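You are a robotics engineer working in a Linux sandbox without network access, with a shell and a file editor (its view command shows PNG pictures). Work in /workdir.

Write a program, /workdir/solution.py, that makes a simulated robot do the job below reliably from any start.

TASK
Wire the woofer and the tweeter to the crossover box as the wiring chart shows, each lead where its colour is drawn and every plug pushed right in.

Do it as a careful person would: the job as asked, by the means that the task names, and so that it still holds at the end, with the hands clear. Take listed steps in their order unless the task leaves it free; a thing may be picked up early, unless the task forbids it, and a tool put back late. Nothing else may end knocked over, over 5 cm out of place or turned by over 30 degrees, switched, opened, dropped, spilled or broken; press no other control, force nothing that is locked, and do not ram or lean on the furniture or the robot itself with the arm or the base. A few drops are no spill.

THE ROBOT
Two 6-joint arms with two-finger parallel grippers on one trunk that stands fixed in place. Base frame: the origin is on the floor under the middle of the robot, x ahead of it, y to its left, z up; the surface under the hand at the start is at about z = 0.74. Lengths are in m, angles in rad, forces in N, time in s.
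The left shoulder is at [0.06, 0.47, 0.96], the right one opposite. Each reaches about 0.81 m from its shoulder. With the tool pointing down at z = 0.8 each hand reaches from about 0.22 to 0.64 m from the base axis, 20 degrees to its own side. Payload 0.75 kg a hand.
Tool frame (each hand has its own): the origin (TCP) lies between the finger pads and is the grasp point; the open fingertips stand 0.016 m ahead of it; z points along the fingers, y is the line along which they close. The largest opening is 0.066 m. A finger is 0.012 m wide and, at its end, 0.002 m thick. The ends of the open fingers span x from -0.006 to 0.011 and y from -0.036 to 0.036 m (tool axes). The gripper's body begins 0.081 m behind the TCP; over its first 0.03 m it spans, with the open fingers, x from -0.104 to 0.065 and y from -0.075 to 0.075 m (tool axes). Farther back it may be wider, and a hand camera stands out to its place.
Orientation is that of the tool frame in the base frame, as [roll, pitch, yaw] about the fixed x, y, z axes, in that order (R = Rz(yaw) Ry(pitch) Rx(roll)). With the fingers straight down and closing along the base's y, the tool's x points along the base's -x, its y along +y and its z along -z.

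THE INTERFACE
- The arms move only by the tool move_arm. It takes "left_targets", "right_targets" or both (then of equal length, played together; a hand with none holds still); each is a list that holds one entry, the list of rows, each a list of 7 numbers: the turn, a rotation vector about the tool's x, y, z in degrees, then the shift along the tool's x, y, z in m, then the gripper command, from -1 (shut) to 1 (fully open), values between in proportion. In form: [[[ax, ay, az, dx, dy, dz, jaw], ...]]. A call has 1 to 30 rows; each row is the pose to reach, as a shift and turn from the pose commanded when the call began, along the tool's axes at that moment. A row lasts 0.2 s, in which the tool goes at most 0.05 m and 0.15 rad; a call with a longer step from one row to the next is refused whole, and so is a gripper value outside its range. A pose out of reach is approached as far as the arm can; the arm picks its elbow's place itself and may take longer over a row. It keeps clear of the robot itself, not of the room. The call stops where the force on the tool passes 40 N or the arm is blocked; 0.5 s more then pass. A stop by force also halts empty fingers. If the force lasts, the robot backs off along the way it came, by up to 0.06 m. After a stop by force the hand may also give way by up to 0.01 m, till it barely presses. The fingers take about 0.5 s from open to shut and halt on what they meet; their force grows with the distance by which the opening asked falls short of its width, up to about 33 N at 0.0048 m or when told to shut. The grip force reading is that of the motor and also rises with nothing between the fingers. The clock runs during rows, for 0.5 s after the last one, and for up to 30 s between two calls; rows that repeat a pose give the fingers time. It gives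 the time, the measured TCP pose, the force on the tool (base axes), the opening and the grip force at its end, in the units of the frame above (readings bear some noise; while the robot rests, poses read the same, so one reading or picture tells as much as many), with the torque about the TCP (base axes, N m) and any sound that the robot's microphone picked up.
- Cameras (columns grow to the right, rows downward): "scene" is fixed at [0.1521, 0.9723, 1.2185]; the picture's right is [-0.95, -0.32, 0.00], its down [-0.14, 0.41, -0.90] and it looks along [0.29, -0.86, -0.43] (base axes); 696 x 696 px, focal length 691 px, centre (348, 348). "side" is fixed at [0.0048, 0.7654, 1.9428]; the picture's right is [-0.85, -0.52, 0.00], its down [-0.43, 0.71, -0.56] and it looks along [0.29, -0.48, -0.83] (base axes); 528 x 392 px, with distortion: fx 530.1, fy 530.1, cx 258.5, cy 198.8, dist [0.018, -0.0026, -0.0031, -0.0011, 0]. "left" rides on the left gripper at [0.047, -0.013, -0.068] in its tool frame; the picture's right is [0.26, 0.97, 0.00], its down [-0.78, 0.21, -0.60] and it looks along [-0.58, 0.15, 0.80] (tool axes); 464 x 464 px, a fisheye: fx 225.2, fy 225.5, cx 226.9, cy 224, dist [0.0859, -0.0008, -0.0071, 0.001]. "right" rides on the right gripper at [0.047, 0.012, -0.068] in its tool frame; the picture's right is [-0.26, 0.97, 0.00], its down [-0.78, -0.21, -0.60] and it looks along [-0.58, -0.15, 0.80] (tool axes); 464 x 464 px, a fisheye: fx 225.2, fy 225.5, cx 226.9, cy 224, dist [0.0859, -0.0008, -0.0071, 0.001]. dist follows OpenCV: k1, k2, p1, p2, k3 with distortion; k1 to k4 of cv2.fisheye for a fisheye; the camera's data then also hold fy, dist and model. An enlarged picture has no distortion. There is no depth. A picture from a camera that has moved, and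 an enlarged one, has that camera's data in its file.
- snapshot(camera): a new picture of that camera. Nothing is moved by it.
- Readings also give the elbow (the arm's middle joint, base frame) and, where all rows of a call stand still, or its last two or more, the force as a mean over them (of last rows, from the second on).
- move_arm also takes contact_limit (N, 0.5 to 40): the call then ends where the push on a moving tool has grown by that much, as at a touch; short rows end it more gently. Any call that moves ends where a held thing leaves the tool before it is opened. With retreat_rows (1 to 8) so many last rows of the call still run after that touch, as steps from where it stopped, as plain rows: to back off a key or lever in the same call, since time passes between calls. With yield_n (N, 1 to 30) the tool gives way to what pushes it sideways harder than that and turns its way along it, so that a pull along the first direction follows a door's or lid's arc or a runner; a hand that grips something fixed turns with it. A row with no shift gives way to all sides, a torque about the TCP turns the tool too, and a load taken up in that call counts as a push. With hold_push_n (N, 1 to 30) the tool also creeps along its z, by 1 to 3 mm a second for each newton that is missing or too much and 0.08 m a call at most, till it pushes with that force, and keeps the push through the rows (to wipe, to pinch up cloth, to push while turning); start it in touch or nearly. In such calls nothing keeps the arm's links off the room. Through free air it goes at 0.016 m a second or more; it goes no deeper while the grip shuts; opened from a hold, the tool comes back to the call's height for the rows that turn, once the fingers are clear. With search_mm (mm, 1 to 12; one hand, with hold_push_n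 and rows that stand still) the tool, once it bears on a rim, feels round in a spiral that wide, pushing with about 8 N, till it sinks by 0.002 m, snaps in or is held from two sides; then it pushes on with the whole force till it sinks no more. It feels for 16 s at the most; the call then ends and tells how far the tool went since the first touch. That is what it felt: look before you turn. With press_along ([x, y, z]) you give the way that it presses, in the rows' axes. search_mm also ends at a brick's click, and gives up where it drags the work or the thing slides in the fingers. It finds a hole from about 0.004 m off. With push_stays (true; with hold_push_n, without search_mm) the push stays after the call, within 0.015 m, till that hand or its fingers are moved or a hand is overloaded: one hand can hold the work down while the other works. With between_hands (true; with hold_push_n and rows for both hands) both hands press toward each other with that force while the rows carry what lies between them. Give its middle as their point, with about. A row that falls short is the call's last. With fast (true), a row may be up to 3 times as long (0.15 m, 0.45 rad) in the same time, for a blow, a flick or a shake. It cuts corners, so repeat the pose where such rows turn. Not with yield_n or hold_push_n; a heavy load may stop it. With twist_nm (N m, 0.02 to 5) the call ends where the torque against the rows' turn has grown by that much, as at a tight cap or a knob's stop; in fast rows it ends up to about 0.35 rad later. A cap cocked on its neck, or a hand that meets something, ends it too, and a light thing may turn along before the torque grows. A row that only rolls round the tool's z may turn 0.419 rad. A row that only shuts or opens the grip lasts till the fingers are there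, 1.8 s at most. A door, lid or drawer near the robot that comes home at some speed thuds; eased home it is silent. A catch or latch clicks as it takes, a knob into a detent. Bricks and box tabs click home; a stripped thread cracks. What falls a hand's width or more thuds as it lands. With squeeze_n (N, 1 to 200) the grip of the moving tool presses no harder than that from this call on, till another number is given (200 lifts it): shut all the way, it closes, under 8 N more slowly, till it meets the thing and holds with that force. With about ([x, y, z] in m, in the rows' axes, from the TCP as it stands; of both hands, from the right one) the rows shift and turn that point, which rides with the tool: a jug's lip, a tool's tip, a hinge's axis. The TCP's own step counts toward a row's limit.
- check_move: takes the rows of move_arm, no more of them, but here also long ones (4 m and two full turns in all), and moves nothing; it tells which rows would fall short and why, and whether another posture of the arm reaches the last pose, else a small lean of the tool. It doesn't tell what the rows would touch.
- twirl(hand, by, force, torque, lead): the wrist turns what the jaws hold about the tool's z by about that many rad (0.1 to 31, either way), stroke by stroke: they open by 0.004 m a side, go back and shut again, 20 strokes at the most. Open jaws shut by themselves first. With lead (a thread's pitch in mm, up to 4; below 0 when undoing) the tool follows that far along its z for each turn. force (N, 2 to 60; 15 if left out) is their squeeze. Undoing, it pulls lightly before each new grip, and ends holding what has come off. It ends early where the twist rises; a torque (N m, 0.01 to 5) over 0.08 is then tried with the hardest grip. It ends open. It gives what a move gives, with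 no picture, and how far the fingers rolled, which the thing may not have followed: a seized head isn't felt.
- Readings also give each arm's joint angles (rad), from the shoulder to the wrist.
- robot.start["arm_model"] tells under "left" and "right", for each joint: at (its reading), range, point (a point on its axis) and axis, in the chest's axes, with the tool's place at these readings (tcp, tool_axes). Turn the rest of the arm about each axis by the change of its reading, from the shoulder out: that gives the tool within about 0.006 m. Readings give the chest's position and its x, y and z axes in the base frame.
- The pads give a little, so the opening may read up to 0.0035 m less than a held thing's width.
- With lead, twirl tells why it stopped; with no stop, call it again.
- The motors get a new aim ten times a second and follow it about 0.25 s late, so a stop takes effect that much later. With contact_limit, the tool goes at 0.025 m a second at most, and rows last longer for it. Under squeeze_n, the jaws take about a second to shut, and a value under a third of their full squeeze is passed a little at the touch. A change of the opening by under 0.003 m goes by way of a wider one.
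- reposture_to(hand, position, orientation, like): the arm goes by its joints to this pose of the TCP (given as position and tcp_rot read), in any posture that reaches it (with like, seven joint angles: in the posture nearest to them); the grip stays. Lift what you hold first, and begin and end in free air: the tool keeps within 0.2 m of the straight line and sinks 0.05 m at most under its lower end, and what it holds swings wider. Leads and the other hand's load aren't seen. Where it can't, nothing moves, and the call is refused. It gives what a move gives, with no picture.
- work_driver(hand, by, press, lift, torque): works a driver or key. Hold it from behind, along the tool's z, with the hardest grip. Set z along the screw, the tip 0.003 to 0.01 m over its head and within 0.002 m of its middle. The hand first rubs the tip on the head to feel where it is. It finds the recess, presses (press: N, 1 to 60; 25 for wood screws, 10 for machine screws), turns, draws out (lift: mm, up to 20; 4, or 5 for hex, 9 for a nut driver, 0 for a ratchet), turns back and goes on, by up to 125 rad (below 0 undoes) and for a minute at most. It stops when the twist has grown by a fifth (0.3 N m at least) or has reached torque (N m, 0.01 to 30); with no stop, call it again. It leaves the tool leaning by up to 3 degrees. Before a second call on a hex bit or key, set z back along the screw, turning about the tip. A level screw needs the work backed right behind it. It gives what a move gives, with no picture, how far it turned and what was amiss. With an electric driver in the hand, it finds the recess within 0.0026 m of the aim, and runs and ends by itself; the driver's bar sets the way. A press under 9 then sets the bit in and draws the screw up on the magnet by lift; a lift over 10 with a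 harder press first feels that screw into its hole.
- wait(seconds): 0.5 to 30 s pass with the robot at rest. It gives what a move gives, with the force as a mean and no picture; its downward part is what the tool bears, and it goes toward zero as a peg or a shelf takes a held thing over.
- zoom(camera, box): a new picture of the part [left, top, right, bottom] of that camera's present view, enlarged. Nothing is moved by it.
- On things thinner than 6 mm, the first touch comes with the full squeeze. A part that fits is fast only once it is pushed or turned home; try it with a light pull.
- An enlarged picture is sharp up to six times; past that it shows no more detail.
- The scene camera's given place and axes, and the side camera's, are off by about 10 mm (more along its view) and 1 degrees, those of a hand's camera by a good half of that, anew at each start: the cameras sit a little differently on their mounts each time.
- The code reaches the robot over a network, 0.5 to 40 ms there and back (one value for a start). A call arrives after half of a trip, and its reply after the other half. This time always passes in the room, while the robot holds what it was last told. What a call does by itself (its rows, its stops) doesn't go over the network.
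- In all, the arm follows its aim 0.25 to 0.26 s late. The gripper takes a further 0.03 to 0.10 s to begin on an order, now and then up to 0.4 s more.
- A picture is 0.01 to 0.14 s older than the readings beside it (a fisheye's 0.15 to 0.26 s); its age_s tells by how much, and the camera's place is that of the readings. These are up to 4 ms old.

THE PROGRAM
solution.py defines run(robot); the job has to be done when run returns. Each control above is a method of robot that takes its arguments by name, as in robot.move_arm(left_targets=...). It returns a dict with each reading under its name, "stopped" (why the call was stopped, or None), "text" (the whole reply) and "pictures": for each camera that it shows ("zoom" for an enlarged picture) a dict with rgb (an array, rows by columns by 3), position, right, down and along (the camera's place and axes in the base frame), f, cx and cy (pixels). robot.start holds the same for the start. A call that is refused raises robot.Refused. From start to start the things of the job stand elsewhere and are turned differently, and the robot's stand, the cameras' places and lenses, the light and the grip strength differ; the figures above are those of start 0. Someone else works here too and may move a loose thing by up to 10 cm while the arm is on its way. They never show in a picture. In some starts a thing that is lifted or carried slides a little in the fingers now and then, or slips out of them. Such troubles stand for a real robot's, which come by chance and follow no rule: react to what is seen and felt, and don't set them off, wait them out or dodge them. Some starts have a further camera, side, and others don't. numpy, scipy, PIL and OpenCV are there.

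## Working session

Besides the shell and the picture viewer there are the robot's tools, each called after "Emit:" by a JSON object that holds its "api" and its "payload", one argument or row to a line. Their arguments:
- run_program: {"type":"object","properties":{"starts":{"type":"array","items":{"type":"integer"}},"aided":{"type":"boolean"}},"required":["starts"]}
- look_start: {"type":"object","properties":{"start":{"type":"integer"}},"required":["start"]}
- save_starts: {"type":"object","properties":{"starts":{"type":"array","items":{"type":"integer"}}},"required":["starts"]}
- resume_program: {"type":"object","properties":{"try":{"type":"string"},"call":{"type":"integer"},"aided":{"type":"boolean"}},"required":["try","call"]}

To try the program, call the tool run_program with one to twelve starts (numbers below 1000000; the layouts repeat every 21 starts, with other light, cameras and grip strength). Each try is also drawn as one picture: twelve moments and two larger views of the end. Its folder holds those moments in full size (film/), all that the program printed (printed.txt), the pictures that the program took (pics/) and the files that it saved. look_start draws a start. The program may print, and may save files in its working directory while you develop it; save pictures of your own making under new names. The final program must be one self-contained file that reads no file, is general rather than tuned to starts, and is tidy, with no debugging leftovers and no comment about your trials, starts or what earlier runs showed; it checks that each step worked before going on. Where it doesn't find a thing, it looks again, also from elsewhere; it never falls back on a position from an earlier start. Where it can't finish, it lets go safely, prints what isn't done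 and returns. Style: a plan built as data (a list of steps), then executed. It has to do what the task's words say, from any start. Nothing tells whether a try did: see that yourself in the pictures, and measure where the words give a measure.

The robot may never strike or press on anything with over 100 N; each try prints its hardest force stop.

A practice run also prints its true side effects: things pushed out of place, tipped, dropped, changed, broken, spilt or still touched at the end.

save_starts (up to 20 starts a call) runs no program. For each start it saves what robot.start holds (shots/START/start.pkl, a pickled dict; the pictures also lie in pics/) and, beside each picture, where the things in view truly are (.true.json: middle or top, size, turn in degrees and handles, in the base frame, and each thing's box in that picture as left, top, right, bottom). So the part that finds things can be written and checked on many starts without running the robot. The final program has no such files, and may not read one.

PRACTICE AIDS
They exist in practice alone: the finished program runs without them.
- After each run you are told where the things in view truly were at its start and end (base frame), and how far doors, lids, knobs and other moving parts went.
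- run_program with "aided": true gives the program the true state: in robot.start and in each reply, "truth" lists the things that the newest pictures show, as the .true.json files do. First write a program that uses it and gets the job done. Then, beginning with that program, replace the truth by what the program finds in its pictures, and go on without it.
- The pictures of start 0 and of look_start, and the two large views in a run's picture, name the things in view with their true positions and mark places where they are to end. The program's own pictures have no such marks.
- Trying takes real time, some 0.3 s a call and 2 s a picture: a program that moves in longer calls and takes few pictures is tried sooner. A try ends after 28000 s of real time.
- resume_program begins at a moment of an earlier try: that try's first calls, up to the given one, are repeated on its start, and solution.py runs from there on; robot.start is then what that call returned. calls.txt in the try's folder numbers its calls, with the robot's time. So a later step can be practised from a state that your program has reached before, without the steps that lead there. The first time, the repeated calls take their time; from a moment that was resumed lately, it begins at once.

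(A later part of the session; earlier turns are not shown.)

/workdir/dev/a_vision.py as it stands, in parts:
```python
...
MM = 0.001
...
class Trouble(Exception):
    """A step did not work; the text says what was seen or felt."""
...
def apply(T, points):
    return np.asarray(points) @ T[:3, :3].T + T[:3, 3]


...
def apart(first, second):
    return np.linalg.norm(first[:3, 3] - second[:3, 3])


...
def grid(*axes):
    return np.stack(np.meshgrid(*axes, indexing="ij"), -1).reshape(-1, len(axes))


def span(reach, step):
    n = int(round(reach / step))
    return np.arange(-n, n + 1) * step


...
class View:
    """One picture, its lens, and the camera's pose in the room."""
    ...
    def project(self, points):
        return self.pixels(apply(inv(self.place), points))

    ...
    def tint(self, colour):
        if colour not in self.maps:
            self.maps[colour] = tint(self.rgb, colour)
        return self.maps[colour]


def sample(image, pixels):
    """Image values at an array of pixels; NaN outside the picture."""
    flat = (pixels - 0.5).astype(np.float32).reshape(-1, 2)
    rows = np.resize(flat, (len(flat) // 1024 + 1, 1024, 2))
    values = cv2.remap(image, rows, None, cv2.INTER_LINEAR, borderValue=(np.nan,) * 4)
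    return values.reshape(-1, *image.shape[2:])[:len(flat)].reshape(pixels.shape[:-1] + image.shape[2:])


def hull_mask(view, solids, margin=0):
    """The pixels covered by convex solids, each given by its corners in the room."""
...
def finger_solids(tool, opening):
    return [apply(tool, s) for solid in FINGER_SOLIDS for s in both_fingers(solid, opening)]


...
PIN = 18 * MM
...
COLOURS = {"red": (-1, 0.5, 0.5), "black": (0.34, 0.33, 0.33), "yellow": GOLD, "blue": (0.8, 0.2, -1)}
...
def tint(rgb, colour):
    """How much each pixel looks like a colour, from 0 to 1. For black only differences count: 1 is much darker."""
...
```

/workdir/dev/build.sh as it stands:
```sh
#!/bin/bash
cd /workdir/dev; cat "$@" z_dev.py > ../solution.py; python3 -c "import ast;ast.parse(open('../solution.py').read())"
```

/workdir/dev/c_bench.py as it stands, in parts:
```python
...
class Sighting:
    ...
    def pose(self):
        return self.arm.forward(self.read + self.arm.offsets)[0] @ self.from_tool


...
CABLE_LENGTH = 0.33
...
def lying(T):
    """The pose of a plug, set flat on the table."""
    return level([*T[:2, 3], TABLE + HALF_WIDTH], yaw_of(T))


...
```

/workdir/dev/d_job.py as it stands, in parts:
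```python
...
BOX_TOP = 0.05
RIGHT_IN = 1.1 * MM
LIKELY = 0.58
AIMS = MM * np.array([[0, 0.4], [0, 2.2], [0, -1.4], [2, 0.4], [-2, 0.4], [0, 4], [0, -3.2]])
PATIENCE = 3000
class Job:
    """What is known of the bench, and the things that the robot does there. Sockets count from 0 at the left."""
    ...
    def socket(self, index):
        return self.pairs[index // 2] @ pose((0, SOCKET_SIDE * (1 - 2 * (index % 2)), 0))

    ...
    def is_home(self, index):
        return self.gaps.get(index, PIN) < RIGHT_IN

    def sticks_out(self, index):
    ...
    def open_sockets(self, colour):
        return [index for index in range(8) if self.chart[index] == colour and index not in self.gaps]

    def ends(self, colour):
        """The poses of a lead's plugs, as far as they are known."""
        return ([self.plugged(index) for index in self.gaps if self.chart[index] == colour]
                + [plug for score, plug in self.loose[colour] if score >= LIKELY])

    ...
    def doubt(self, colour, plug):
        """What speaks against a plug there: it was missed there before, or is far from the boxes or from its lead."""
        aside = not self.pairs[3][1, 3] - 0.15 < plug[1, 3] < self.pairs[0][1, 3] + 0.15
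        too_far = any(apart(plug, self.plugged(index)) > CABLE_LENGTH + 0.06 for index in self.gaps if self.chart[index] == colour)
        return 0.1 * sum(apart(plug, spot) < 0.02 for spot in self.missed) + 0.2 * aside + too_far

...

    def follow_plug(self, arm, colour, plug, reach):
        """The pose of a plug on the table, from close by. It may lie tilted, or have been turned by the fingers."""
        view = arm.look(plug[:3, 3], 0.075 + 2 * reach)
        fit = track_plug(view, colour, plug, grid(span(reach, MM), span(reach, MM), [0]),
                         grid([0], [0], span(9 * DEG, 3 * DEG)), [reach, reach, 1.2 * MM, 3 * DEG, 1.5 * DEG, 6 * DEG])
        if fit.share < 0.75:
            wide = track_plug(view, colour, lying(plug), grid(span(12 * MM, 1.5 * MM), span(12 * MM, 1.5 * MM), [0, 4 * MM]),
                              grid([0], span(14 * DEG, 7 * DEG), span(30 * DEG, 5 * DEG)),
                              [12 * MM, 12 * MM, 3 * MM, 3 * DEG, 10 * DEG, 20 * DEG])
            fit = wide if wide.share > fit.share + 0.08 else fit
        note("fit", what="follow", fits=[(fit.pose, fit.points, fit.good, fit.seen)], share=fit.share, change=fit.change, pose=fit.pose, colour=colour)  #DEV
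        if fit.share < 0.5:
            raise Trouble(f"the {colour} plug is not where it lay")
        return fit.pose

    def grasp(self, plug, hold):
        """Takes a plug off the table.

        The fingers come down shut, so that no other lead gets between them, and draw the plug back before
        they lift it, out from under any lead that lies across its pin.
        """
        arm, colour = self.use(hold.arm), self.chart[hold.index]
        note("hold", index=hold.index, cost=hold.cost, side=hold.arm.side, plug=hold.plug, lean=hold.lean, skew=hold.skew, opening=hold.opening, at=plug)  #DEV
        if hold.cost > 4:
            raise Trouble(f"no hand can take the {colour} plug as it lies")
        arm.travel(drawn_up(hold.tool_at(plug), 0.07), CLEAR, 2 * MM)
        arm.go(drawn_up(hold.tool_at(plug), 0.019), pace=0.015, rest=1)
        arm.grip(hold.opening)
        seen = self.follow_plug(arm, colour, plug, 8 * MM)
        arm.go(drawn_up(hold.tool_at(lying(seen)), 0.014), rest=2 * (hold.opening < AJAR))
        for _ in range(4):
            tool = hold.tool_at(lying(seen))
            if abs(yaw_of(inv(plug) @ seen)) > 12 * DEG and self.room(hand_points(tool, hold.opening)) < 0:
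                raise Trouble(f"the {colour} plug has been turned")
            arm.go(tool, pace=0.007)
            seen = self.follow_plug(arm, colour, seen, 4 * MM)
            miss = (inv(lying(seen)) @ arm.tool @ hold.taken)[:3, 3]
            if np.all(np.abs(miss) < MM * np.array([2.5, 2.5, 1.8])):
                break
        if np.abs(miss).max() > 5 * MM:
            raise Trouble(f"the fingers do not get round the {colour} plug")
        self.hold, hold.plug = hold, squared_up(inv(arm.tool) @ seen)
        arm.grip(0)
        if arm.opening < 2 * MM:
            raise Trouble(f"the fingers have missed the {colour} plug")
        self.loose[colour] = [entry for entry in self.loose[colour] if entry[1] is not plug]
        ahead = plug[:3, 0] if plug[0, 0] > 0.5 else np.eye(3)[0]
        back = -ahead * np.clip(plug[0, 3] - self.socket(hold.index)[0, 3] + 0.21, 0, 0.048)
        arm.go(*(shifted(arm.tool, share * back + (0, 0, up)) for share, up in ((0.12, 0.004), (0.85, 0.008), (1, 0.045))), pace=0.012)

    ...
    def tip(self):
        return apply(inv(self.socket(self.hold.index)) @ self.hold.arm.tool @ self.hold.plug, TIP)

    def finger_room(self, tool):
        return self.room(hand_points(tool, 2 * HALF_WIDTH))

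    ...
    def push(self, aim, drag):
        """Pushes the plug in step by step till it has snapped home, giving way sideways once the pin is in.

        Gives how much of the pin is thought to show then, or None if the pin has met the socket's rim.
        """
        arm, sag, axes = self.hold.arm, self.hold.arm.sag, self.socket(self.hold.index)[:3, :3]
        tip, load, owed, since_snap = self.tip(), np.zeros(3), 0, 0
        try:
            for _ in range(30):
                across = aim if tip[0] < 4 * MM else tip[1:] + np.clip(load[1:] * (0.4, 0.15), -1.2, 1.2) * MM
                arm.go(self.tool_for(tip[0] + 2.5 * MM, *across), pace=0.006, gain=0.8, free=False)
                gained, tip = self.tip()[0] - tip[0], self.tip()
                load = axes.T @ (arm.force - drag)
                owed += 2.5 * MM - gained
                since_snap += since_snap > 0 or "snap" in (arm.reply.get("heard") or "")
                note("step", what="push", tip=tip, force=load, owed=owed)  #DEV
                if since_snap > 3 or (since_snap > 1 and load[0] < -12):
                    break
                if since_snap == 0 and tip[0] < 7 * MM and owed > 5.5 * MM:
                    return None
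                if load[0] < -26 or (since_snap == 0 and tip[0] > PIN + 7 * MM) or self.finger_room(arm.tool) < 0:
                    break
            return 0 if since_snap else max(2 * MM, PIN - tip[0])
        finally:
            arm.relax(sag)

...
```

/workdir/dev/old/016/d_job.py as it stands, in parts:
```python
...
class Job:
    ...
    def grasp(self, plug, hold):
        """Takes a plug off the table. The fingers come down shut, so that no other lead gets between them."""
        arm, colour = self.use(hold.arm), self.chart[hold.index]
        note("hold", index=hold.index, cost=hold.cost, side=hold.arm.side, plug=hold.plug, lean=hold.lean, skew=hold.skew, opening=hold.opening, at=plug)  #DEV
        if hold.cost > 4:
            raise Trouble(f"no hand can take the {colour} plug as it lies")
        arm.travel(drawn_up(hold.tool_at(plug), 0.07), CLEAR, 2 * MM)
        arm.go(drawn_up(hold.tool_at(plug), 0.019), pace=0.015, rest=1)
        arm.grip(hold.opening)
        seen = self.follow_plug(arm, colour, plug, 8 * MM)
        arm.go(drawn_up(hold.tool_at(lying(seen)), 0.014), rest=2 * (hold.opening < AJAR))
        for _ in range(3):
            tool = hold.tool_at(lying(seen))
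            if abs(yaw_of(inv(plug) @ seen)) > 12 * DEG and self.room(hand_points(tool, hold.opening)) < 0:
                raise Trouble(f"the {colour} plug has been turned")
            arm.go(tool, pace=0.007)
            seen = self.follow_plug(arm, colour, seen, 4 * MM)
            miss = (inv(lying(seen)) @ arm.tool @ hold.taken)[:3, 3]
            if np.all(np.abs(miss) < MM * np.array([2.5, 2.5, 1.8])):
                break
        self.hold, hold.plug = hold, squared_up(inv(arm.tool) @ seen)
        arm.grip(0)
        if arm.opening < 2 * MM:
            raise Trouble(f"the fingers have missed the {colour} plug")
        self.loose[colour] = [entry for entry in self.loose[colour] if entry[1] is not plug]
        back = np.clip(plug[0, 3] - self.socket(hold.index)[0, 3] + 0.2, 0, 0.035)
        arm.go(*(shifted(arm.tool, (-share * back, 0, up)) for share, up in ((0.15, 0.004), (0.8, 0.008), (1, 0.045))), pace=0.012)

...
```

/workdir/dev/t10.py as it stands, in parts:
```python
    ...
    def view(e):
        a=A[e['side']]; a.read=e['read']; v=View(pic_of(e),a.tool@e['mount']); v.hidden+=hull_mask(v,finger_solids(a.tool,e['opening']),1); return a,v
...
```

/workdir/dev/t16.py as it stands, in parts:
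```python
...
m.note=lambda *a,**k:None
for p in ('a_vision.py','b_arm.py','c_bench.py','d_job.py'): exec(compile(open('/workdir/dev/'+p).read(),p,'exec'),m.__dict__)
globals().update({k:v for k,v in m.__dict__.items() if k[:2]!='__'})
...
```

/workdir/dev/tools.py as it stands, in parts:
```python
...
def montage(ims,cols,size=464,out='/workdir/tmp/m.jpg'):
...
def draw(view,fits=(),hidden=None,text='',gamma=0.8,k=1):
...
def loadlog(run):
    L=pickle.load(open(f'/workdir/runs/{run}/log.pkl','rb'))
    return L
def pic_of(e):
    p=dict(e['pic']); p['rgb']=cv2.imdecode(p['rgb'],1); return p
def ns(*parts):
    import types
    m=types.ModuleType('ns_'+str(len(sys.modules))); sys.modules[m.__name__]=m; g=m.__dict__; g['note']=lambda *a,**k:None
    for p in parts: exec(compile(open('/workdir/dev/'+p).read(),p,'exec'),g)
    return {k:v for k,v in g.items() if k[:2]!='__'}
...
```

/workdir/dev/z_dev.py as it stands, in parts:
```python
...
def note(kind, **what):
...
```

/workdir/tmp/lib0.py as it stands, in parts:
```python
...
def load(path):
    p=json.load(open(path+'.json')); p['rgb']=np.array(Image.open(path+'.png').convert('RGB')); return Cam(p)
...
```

View /workdir/tmp/m.jpg

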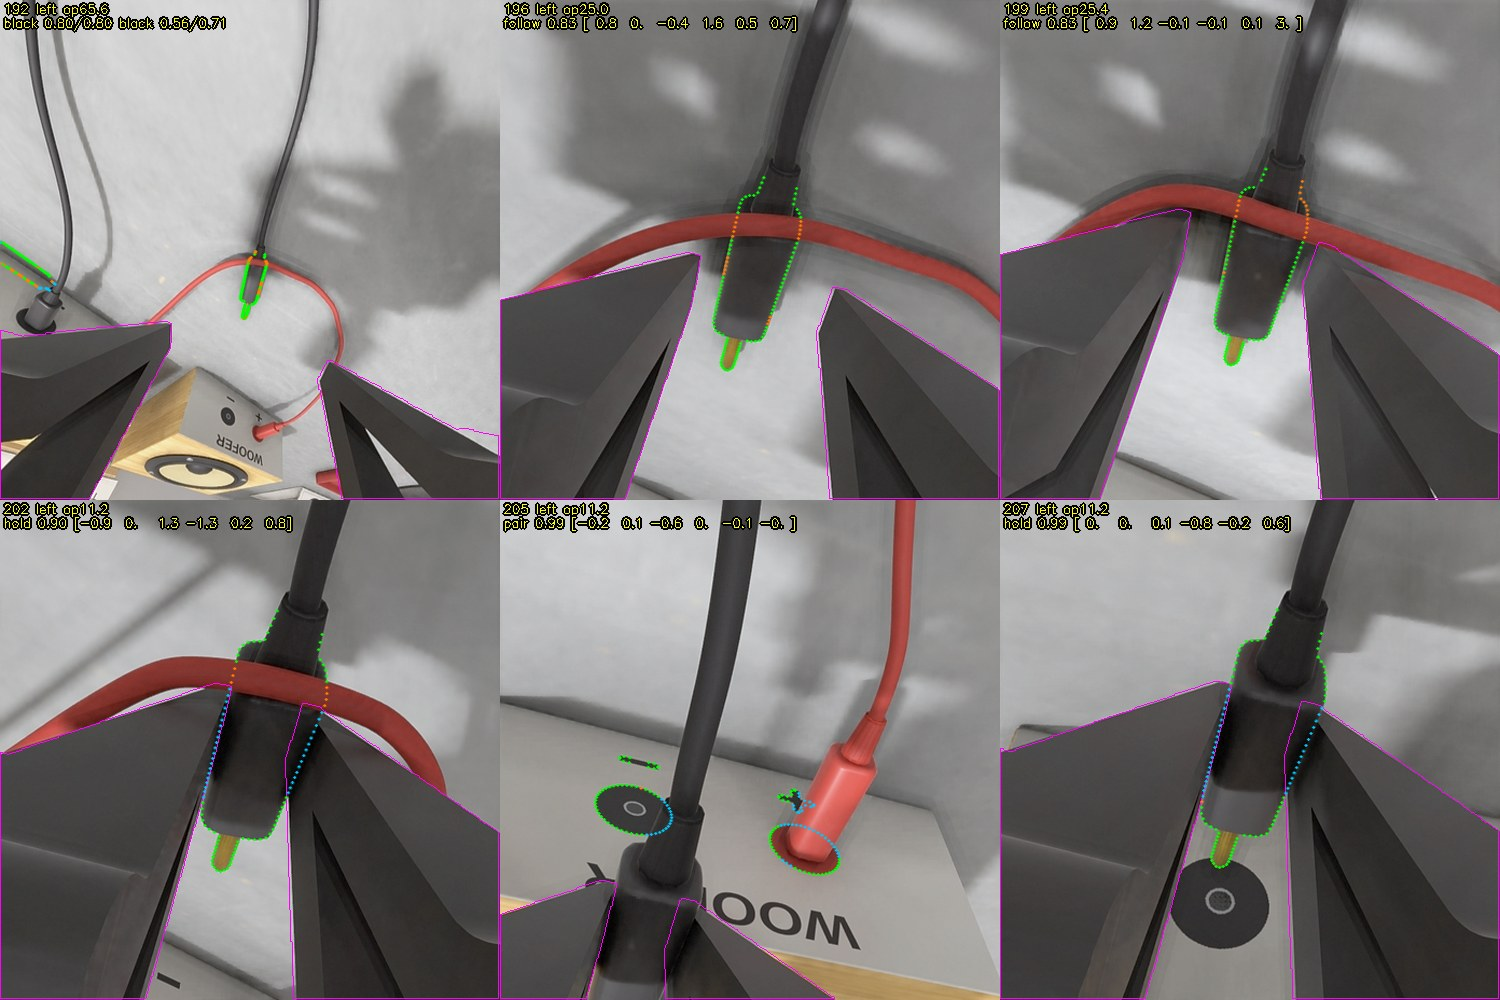

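```bash
cd /workdir/dev; python3 - <<'EOF'
def sub(path, old, new):
    s=open(path).read(); assert s.count(old)==1,(path,old,s.count(old)); open(path,'w').write(s.replace(old,new))
J='d_job.py'
sub(J,'''RIGHT_IN = 1.1 * MM
''','')
sub(J,'''AIMS = MM * np.array([[0, 0.4], [0, 2.2], [0, -1.4], [2, 0.4], [-2, 0.4], [0, 4], [0, -3.2]])''',
'''AIMS = MM * np.array([[0, 0.4], [0, 1.4], [0, 0.4], [0, 2.6], [-1.5, 0.4], [1.5, 0.4], [0, -1.4]])''')
sub(J,'''        return self.gaps.get(index, PIN) < RIGHT_IN
''','''        """Whether a plug is right in. One that has been pressed home again gets the benefit of the doubt."""
        return self.gaps.get(index, PIN) < (1.1 if self.presses[index] else 0.65) * MM
''')
sub(J,'''                if since_snap == 0 and tip[0] < 7 * MM and owed > 5.5 * MM:
                    return None
                if load[0] < -26 or (since_snap == 0 and tip[0] > PIN + 7 * MM) or self.finger_room(arm.tool) < 0:
                    break
''','''                if since_snap == 0 and tip[0] < 7 * MM and owed > (5.5 if tip[0] < 3.2 * MM else 10) * MM:
                    return None
                too_hard = load[0] < -26 or (tip[0] > PIN and np.linalg.norm(arm.force) > 30)
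                if too_hard or (since_snap == 0 and tip[0] > PIN + 7 * MM) or self.finger_room(arm.tool) < 0:
                    break
''')
sub(J,'''    def follow_plug(self, arm, colour, plug, reach):
        """The pose of a plug on the table, from close by. It may lie tilted, or have been turned by the fingers."""
''','''    def follow_plug(self, arm, colour, plug, reach):
        """The pose of a plug on the table, and its view from close by. It may lie tilted, or have been turned."""
''')
sub(J,'''            raise Trouble(f"the {colour} plug is not where it lay")
        return fit.pose
''','''            raise Trouble(f"the {colour} plug is not where it lay")
        return fit.pose, view

    def way_back(self, view, plug, index):
        """The shift that gets a plug out from under other leads, short of pulling on a finished one behind the fingers."""
        length = np.clip(plug[0, 3] - self.socket(index)[0, 3] + 0.21, 0, 0.048)
        pixels = view.project(apply(plug, grid(span(36 * MM, MM), [0], [4 * MM])))
        for colour in COLOURS:
            slack = CABLE_LENGTH - sum(apart(plug, end @ pose((-0.025, 0, 0))) for end in self.ends(colour))
            shows = np.nan_to_num(sample(view.tint(colour) * (view.hidden < 0.5), pixels))
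            if not self.open_sockets(colour) and slack > 0 and shows[:36].max() >= shows[36:].max():
                length = min(length, max(0, slack - 0.03) / 1.6)
        return -length * (plug[:3, 0] if plug[0, 0] > 0.5 else np.eye(3)[0])
''')
sub(J,'''        """Takes a plug off the table.

        The fingers come down shut, so that no other lead gets between them, and draw the plug back before
        they lift it, out from under any lead that lies across its pin.
        """''','''        """Takes a plug off the table. The fingers come down shut, so that no other lead gets between them."""''')
sub(J,'''        seen = self.follow_plug(arm, colour, plug, 8 * MM)''','''        seen, view = self.follow_plug(arm, colour, plug, 8 * MM)''')
sub(J,'''            seen = self.follow_plug(arm, colour, seen, 4 * MM)''','''            seen, view = self.follow_plug(arm, colour, seen, 4 * MM)''')
sub(J,'''        ahead = plug[:3, 0] if plug[0, 0] > 0.5 else np.eye(3)[0]
        back = -ahead * np.clip(plug[0, 3] - self.socket(hold.index)[0, 3] + 0.21, 0, 0.048)
''','''        back = self.way_back(view, lying(seen), hold.index)
        note("back", back=back)  #DEV
''')
EOF
./build.sh a_vision.py b_arm.py c_bench.py d_job.py
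cat > t26.py <<'EOF'
"""way_back on logged grasps"""
from tools import *
from types import SimpleNamespace as S
g=ns('a_vision.py','b_arm.py','c_bench.py','d_job.py'); globals().update(g)
ims=[]
for run in sorted(glob.glob('/workdir/runs/01[67]_*')):
    name=os.path.basename(run); L=loadlog(name)
    job=Job(S(start=pickle.load(open('/workdir/shots/0/start.pkl','rb')))); job.chart=('red','black','red','black','yellow','blue','blue','yellow')
    last=None
    for e in L:
        if e['kind']=='pairs': job.pairs=e['pairs']
        if e['kind']=='hold': idx=e['index']
        if e['kind']=='look': look=e
        if e['kind']=='fit' and e['what']=='gap' and e['share']>.55: job.gaps[e['index']]=0
        if e['kind']=='fit' and e['what']=='follow': last=(look,e)
        if e['kind']=='fit' and e['what']=='hold' and last:
            lk,f=last; last=None
            v=View(pic_of(lk),lk['tool']@lk['mount']); v.hidden+=hull_mask(v,finger_solids(lk['tool'],lk['opening']),1)
            p=lying(f['pose']); b=np.linalg.norm(job.way_back(v,p,idx)); full=np.clip(p[0,3]-job.socket(idx)[0,3]+.21,0,.048)
            near=[c for c in COLOURS if not job.open_sockets(c) and 0.22<sum(apart(p,end@pose((-.025,0,0))) for end in job.ends(c))<.33]
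            if near or b<full-1e-3: ims.append(draw(v,text=f"{name} {lk['call']} {near}\n{b*1000:.0f} of {full*1000:.0f}"))
print(len(ims)); montage(ims[:30],6,260)
EOF
python3 t26.py
```

```text
30
```

View /workdir/tmp/m.jpg

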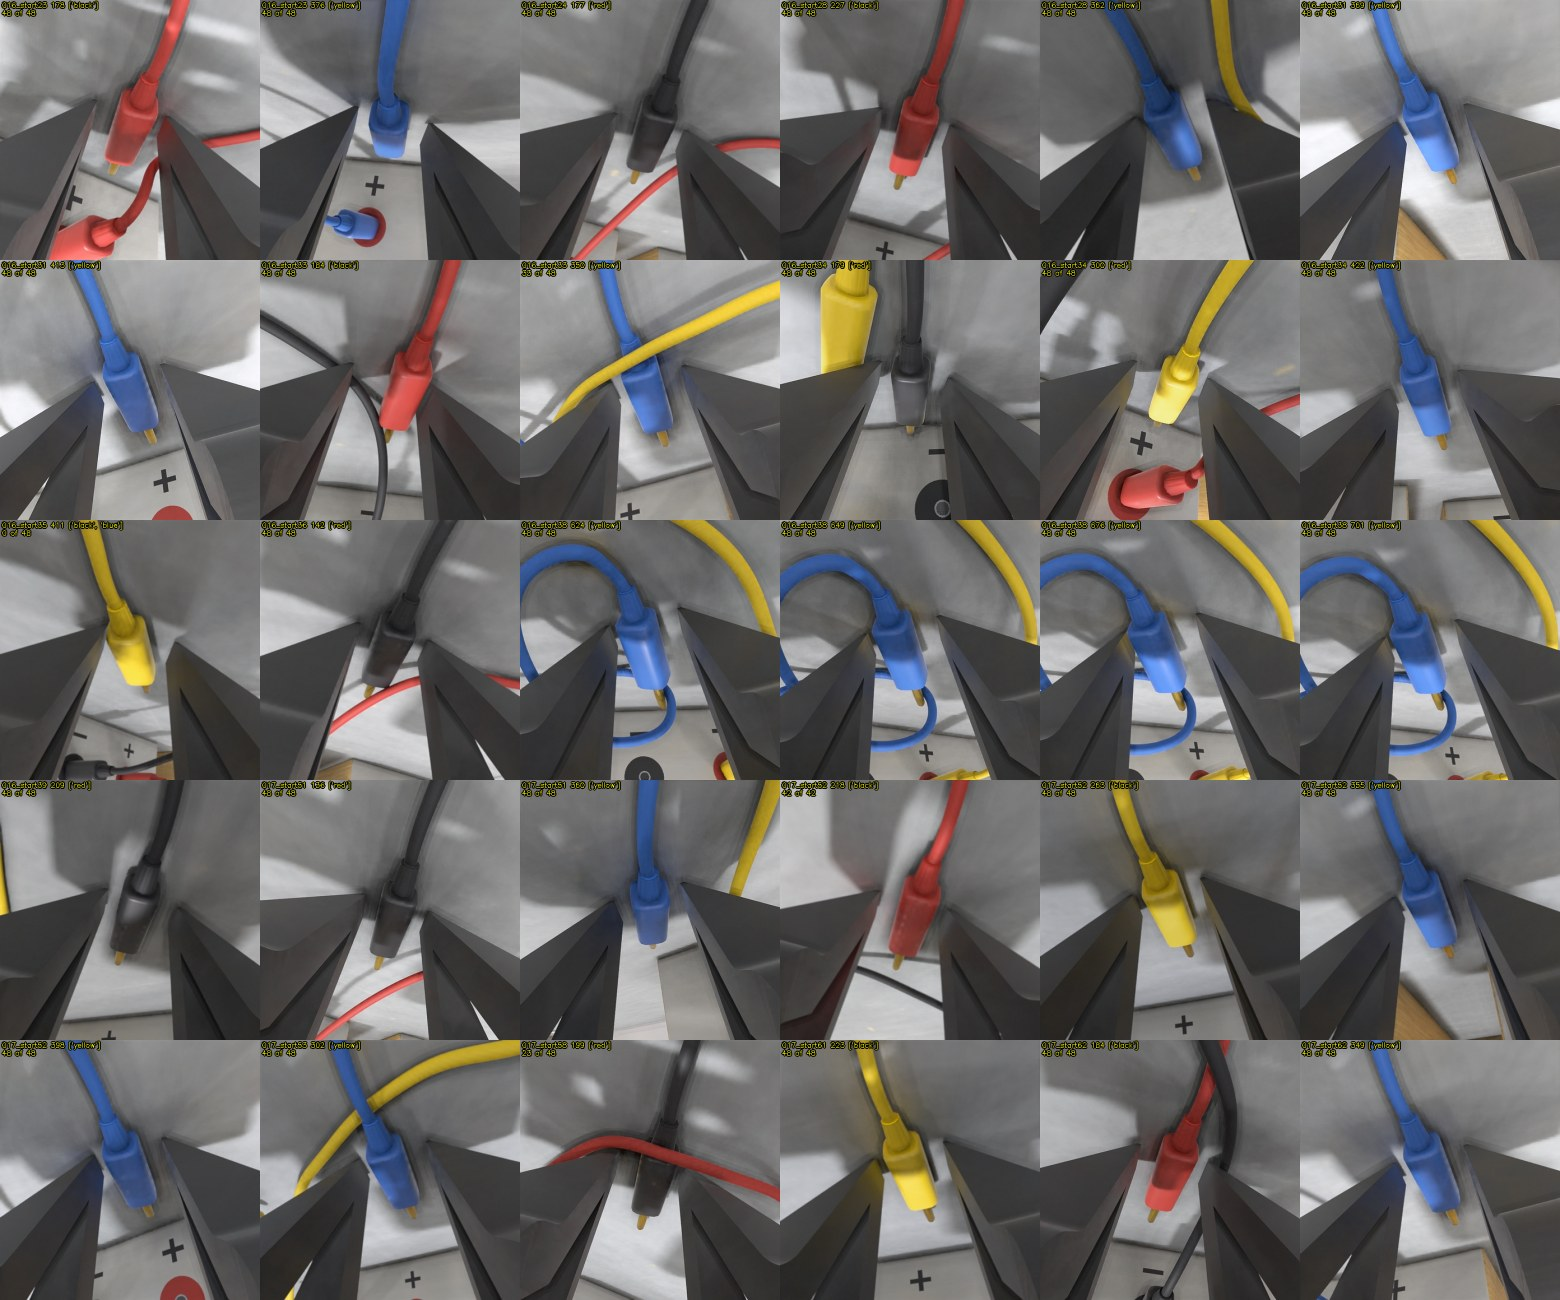

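```bash
cd /workdir/dev; python3 - <<'EOF'
def sub(path, old, new):
    s=open(path).read(); assert s.count(old)==1,(path,old,s.count(old)); open(path,'w').write(s.replace(old,new))
sub('d_job.py','shows[:36].max() >= shows[36:].max():','shows[:36].max() >= max(0.5, shows[36:].max()):')
EOF
./build.sh a_vision.py b_arm.py c_bench.py d_job.py
```

```text
(no output)
```

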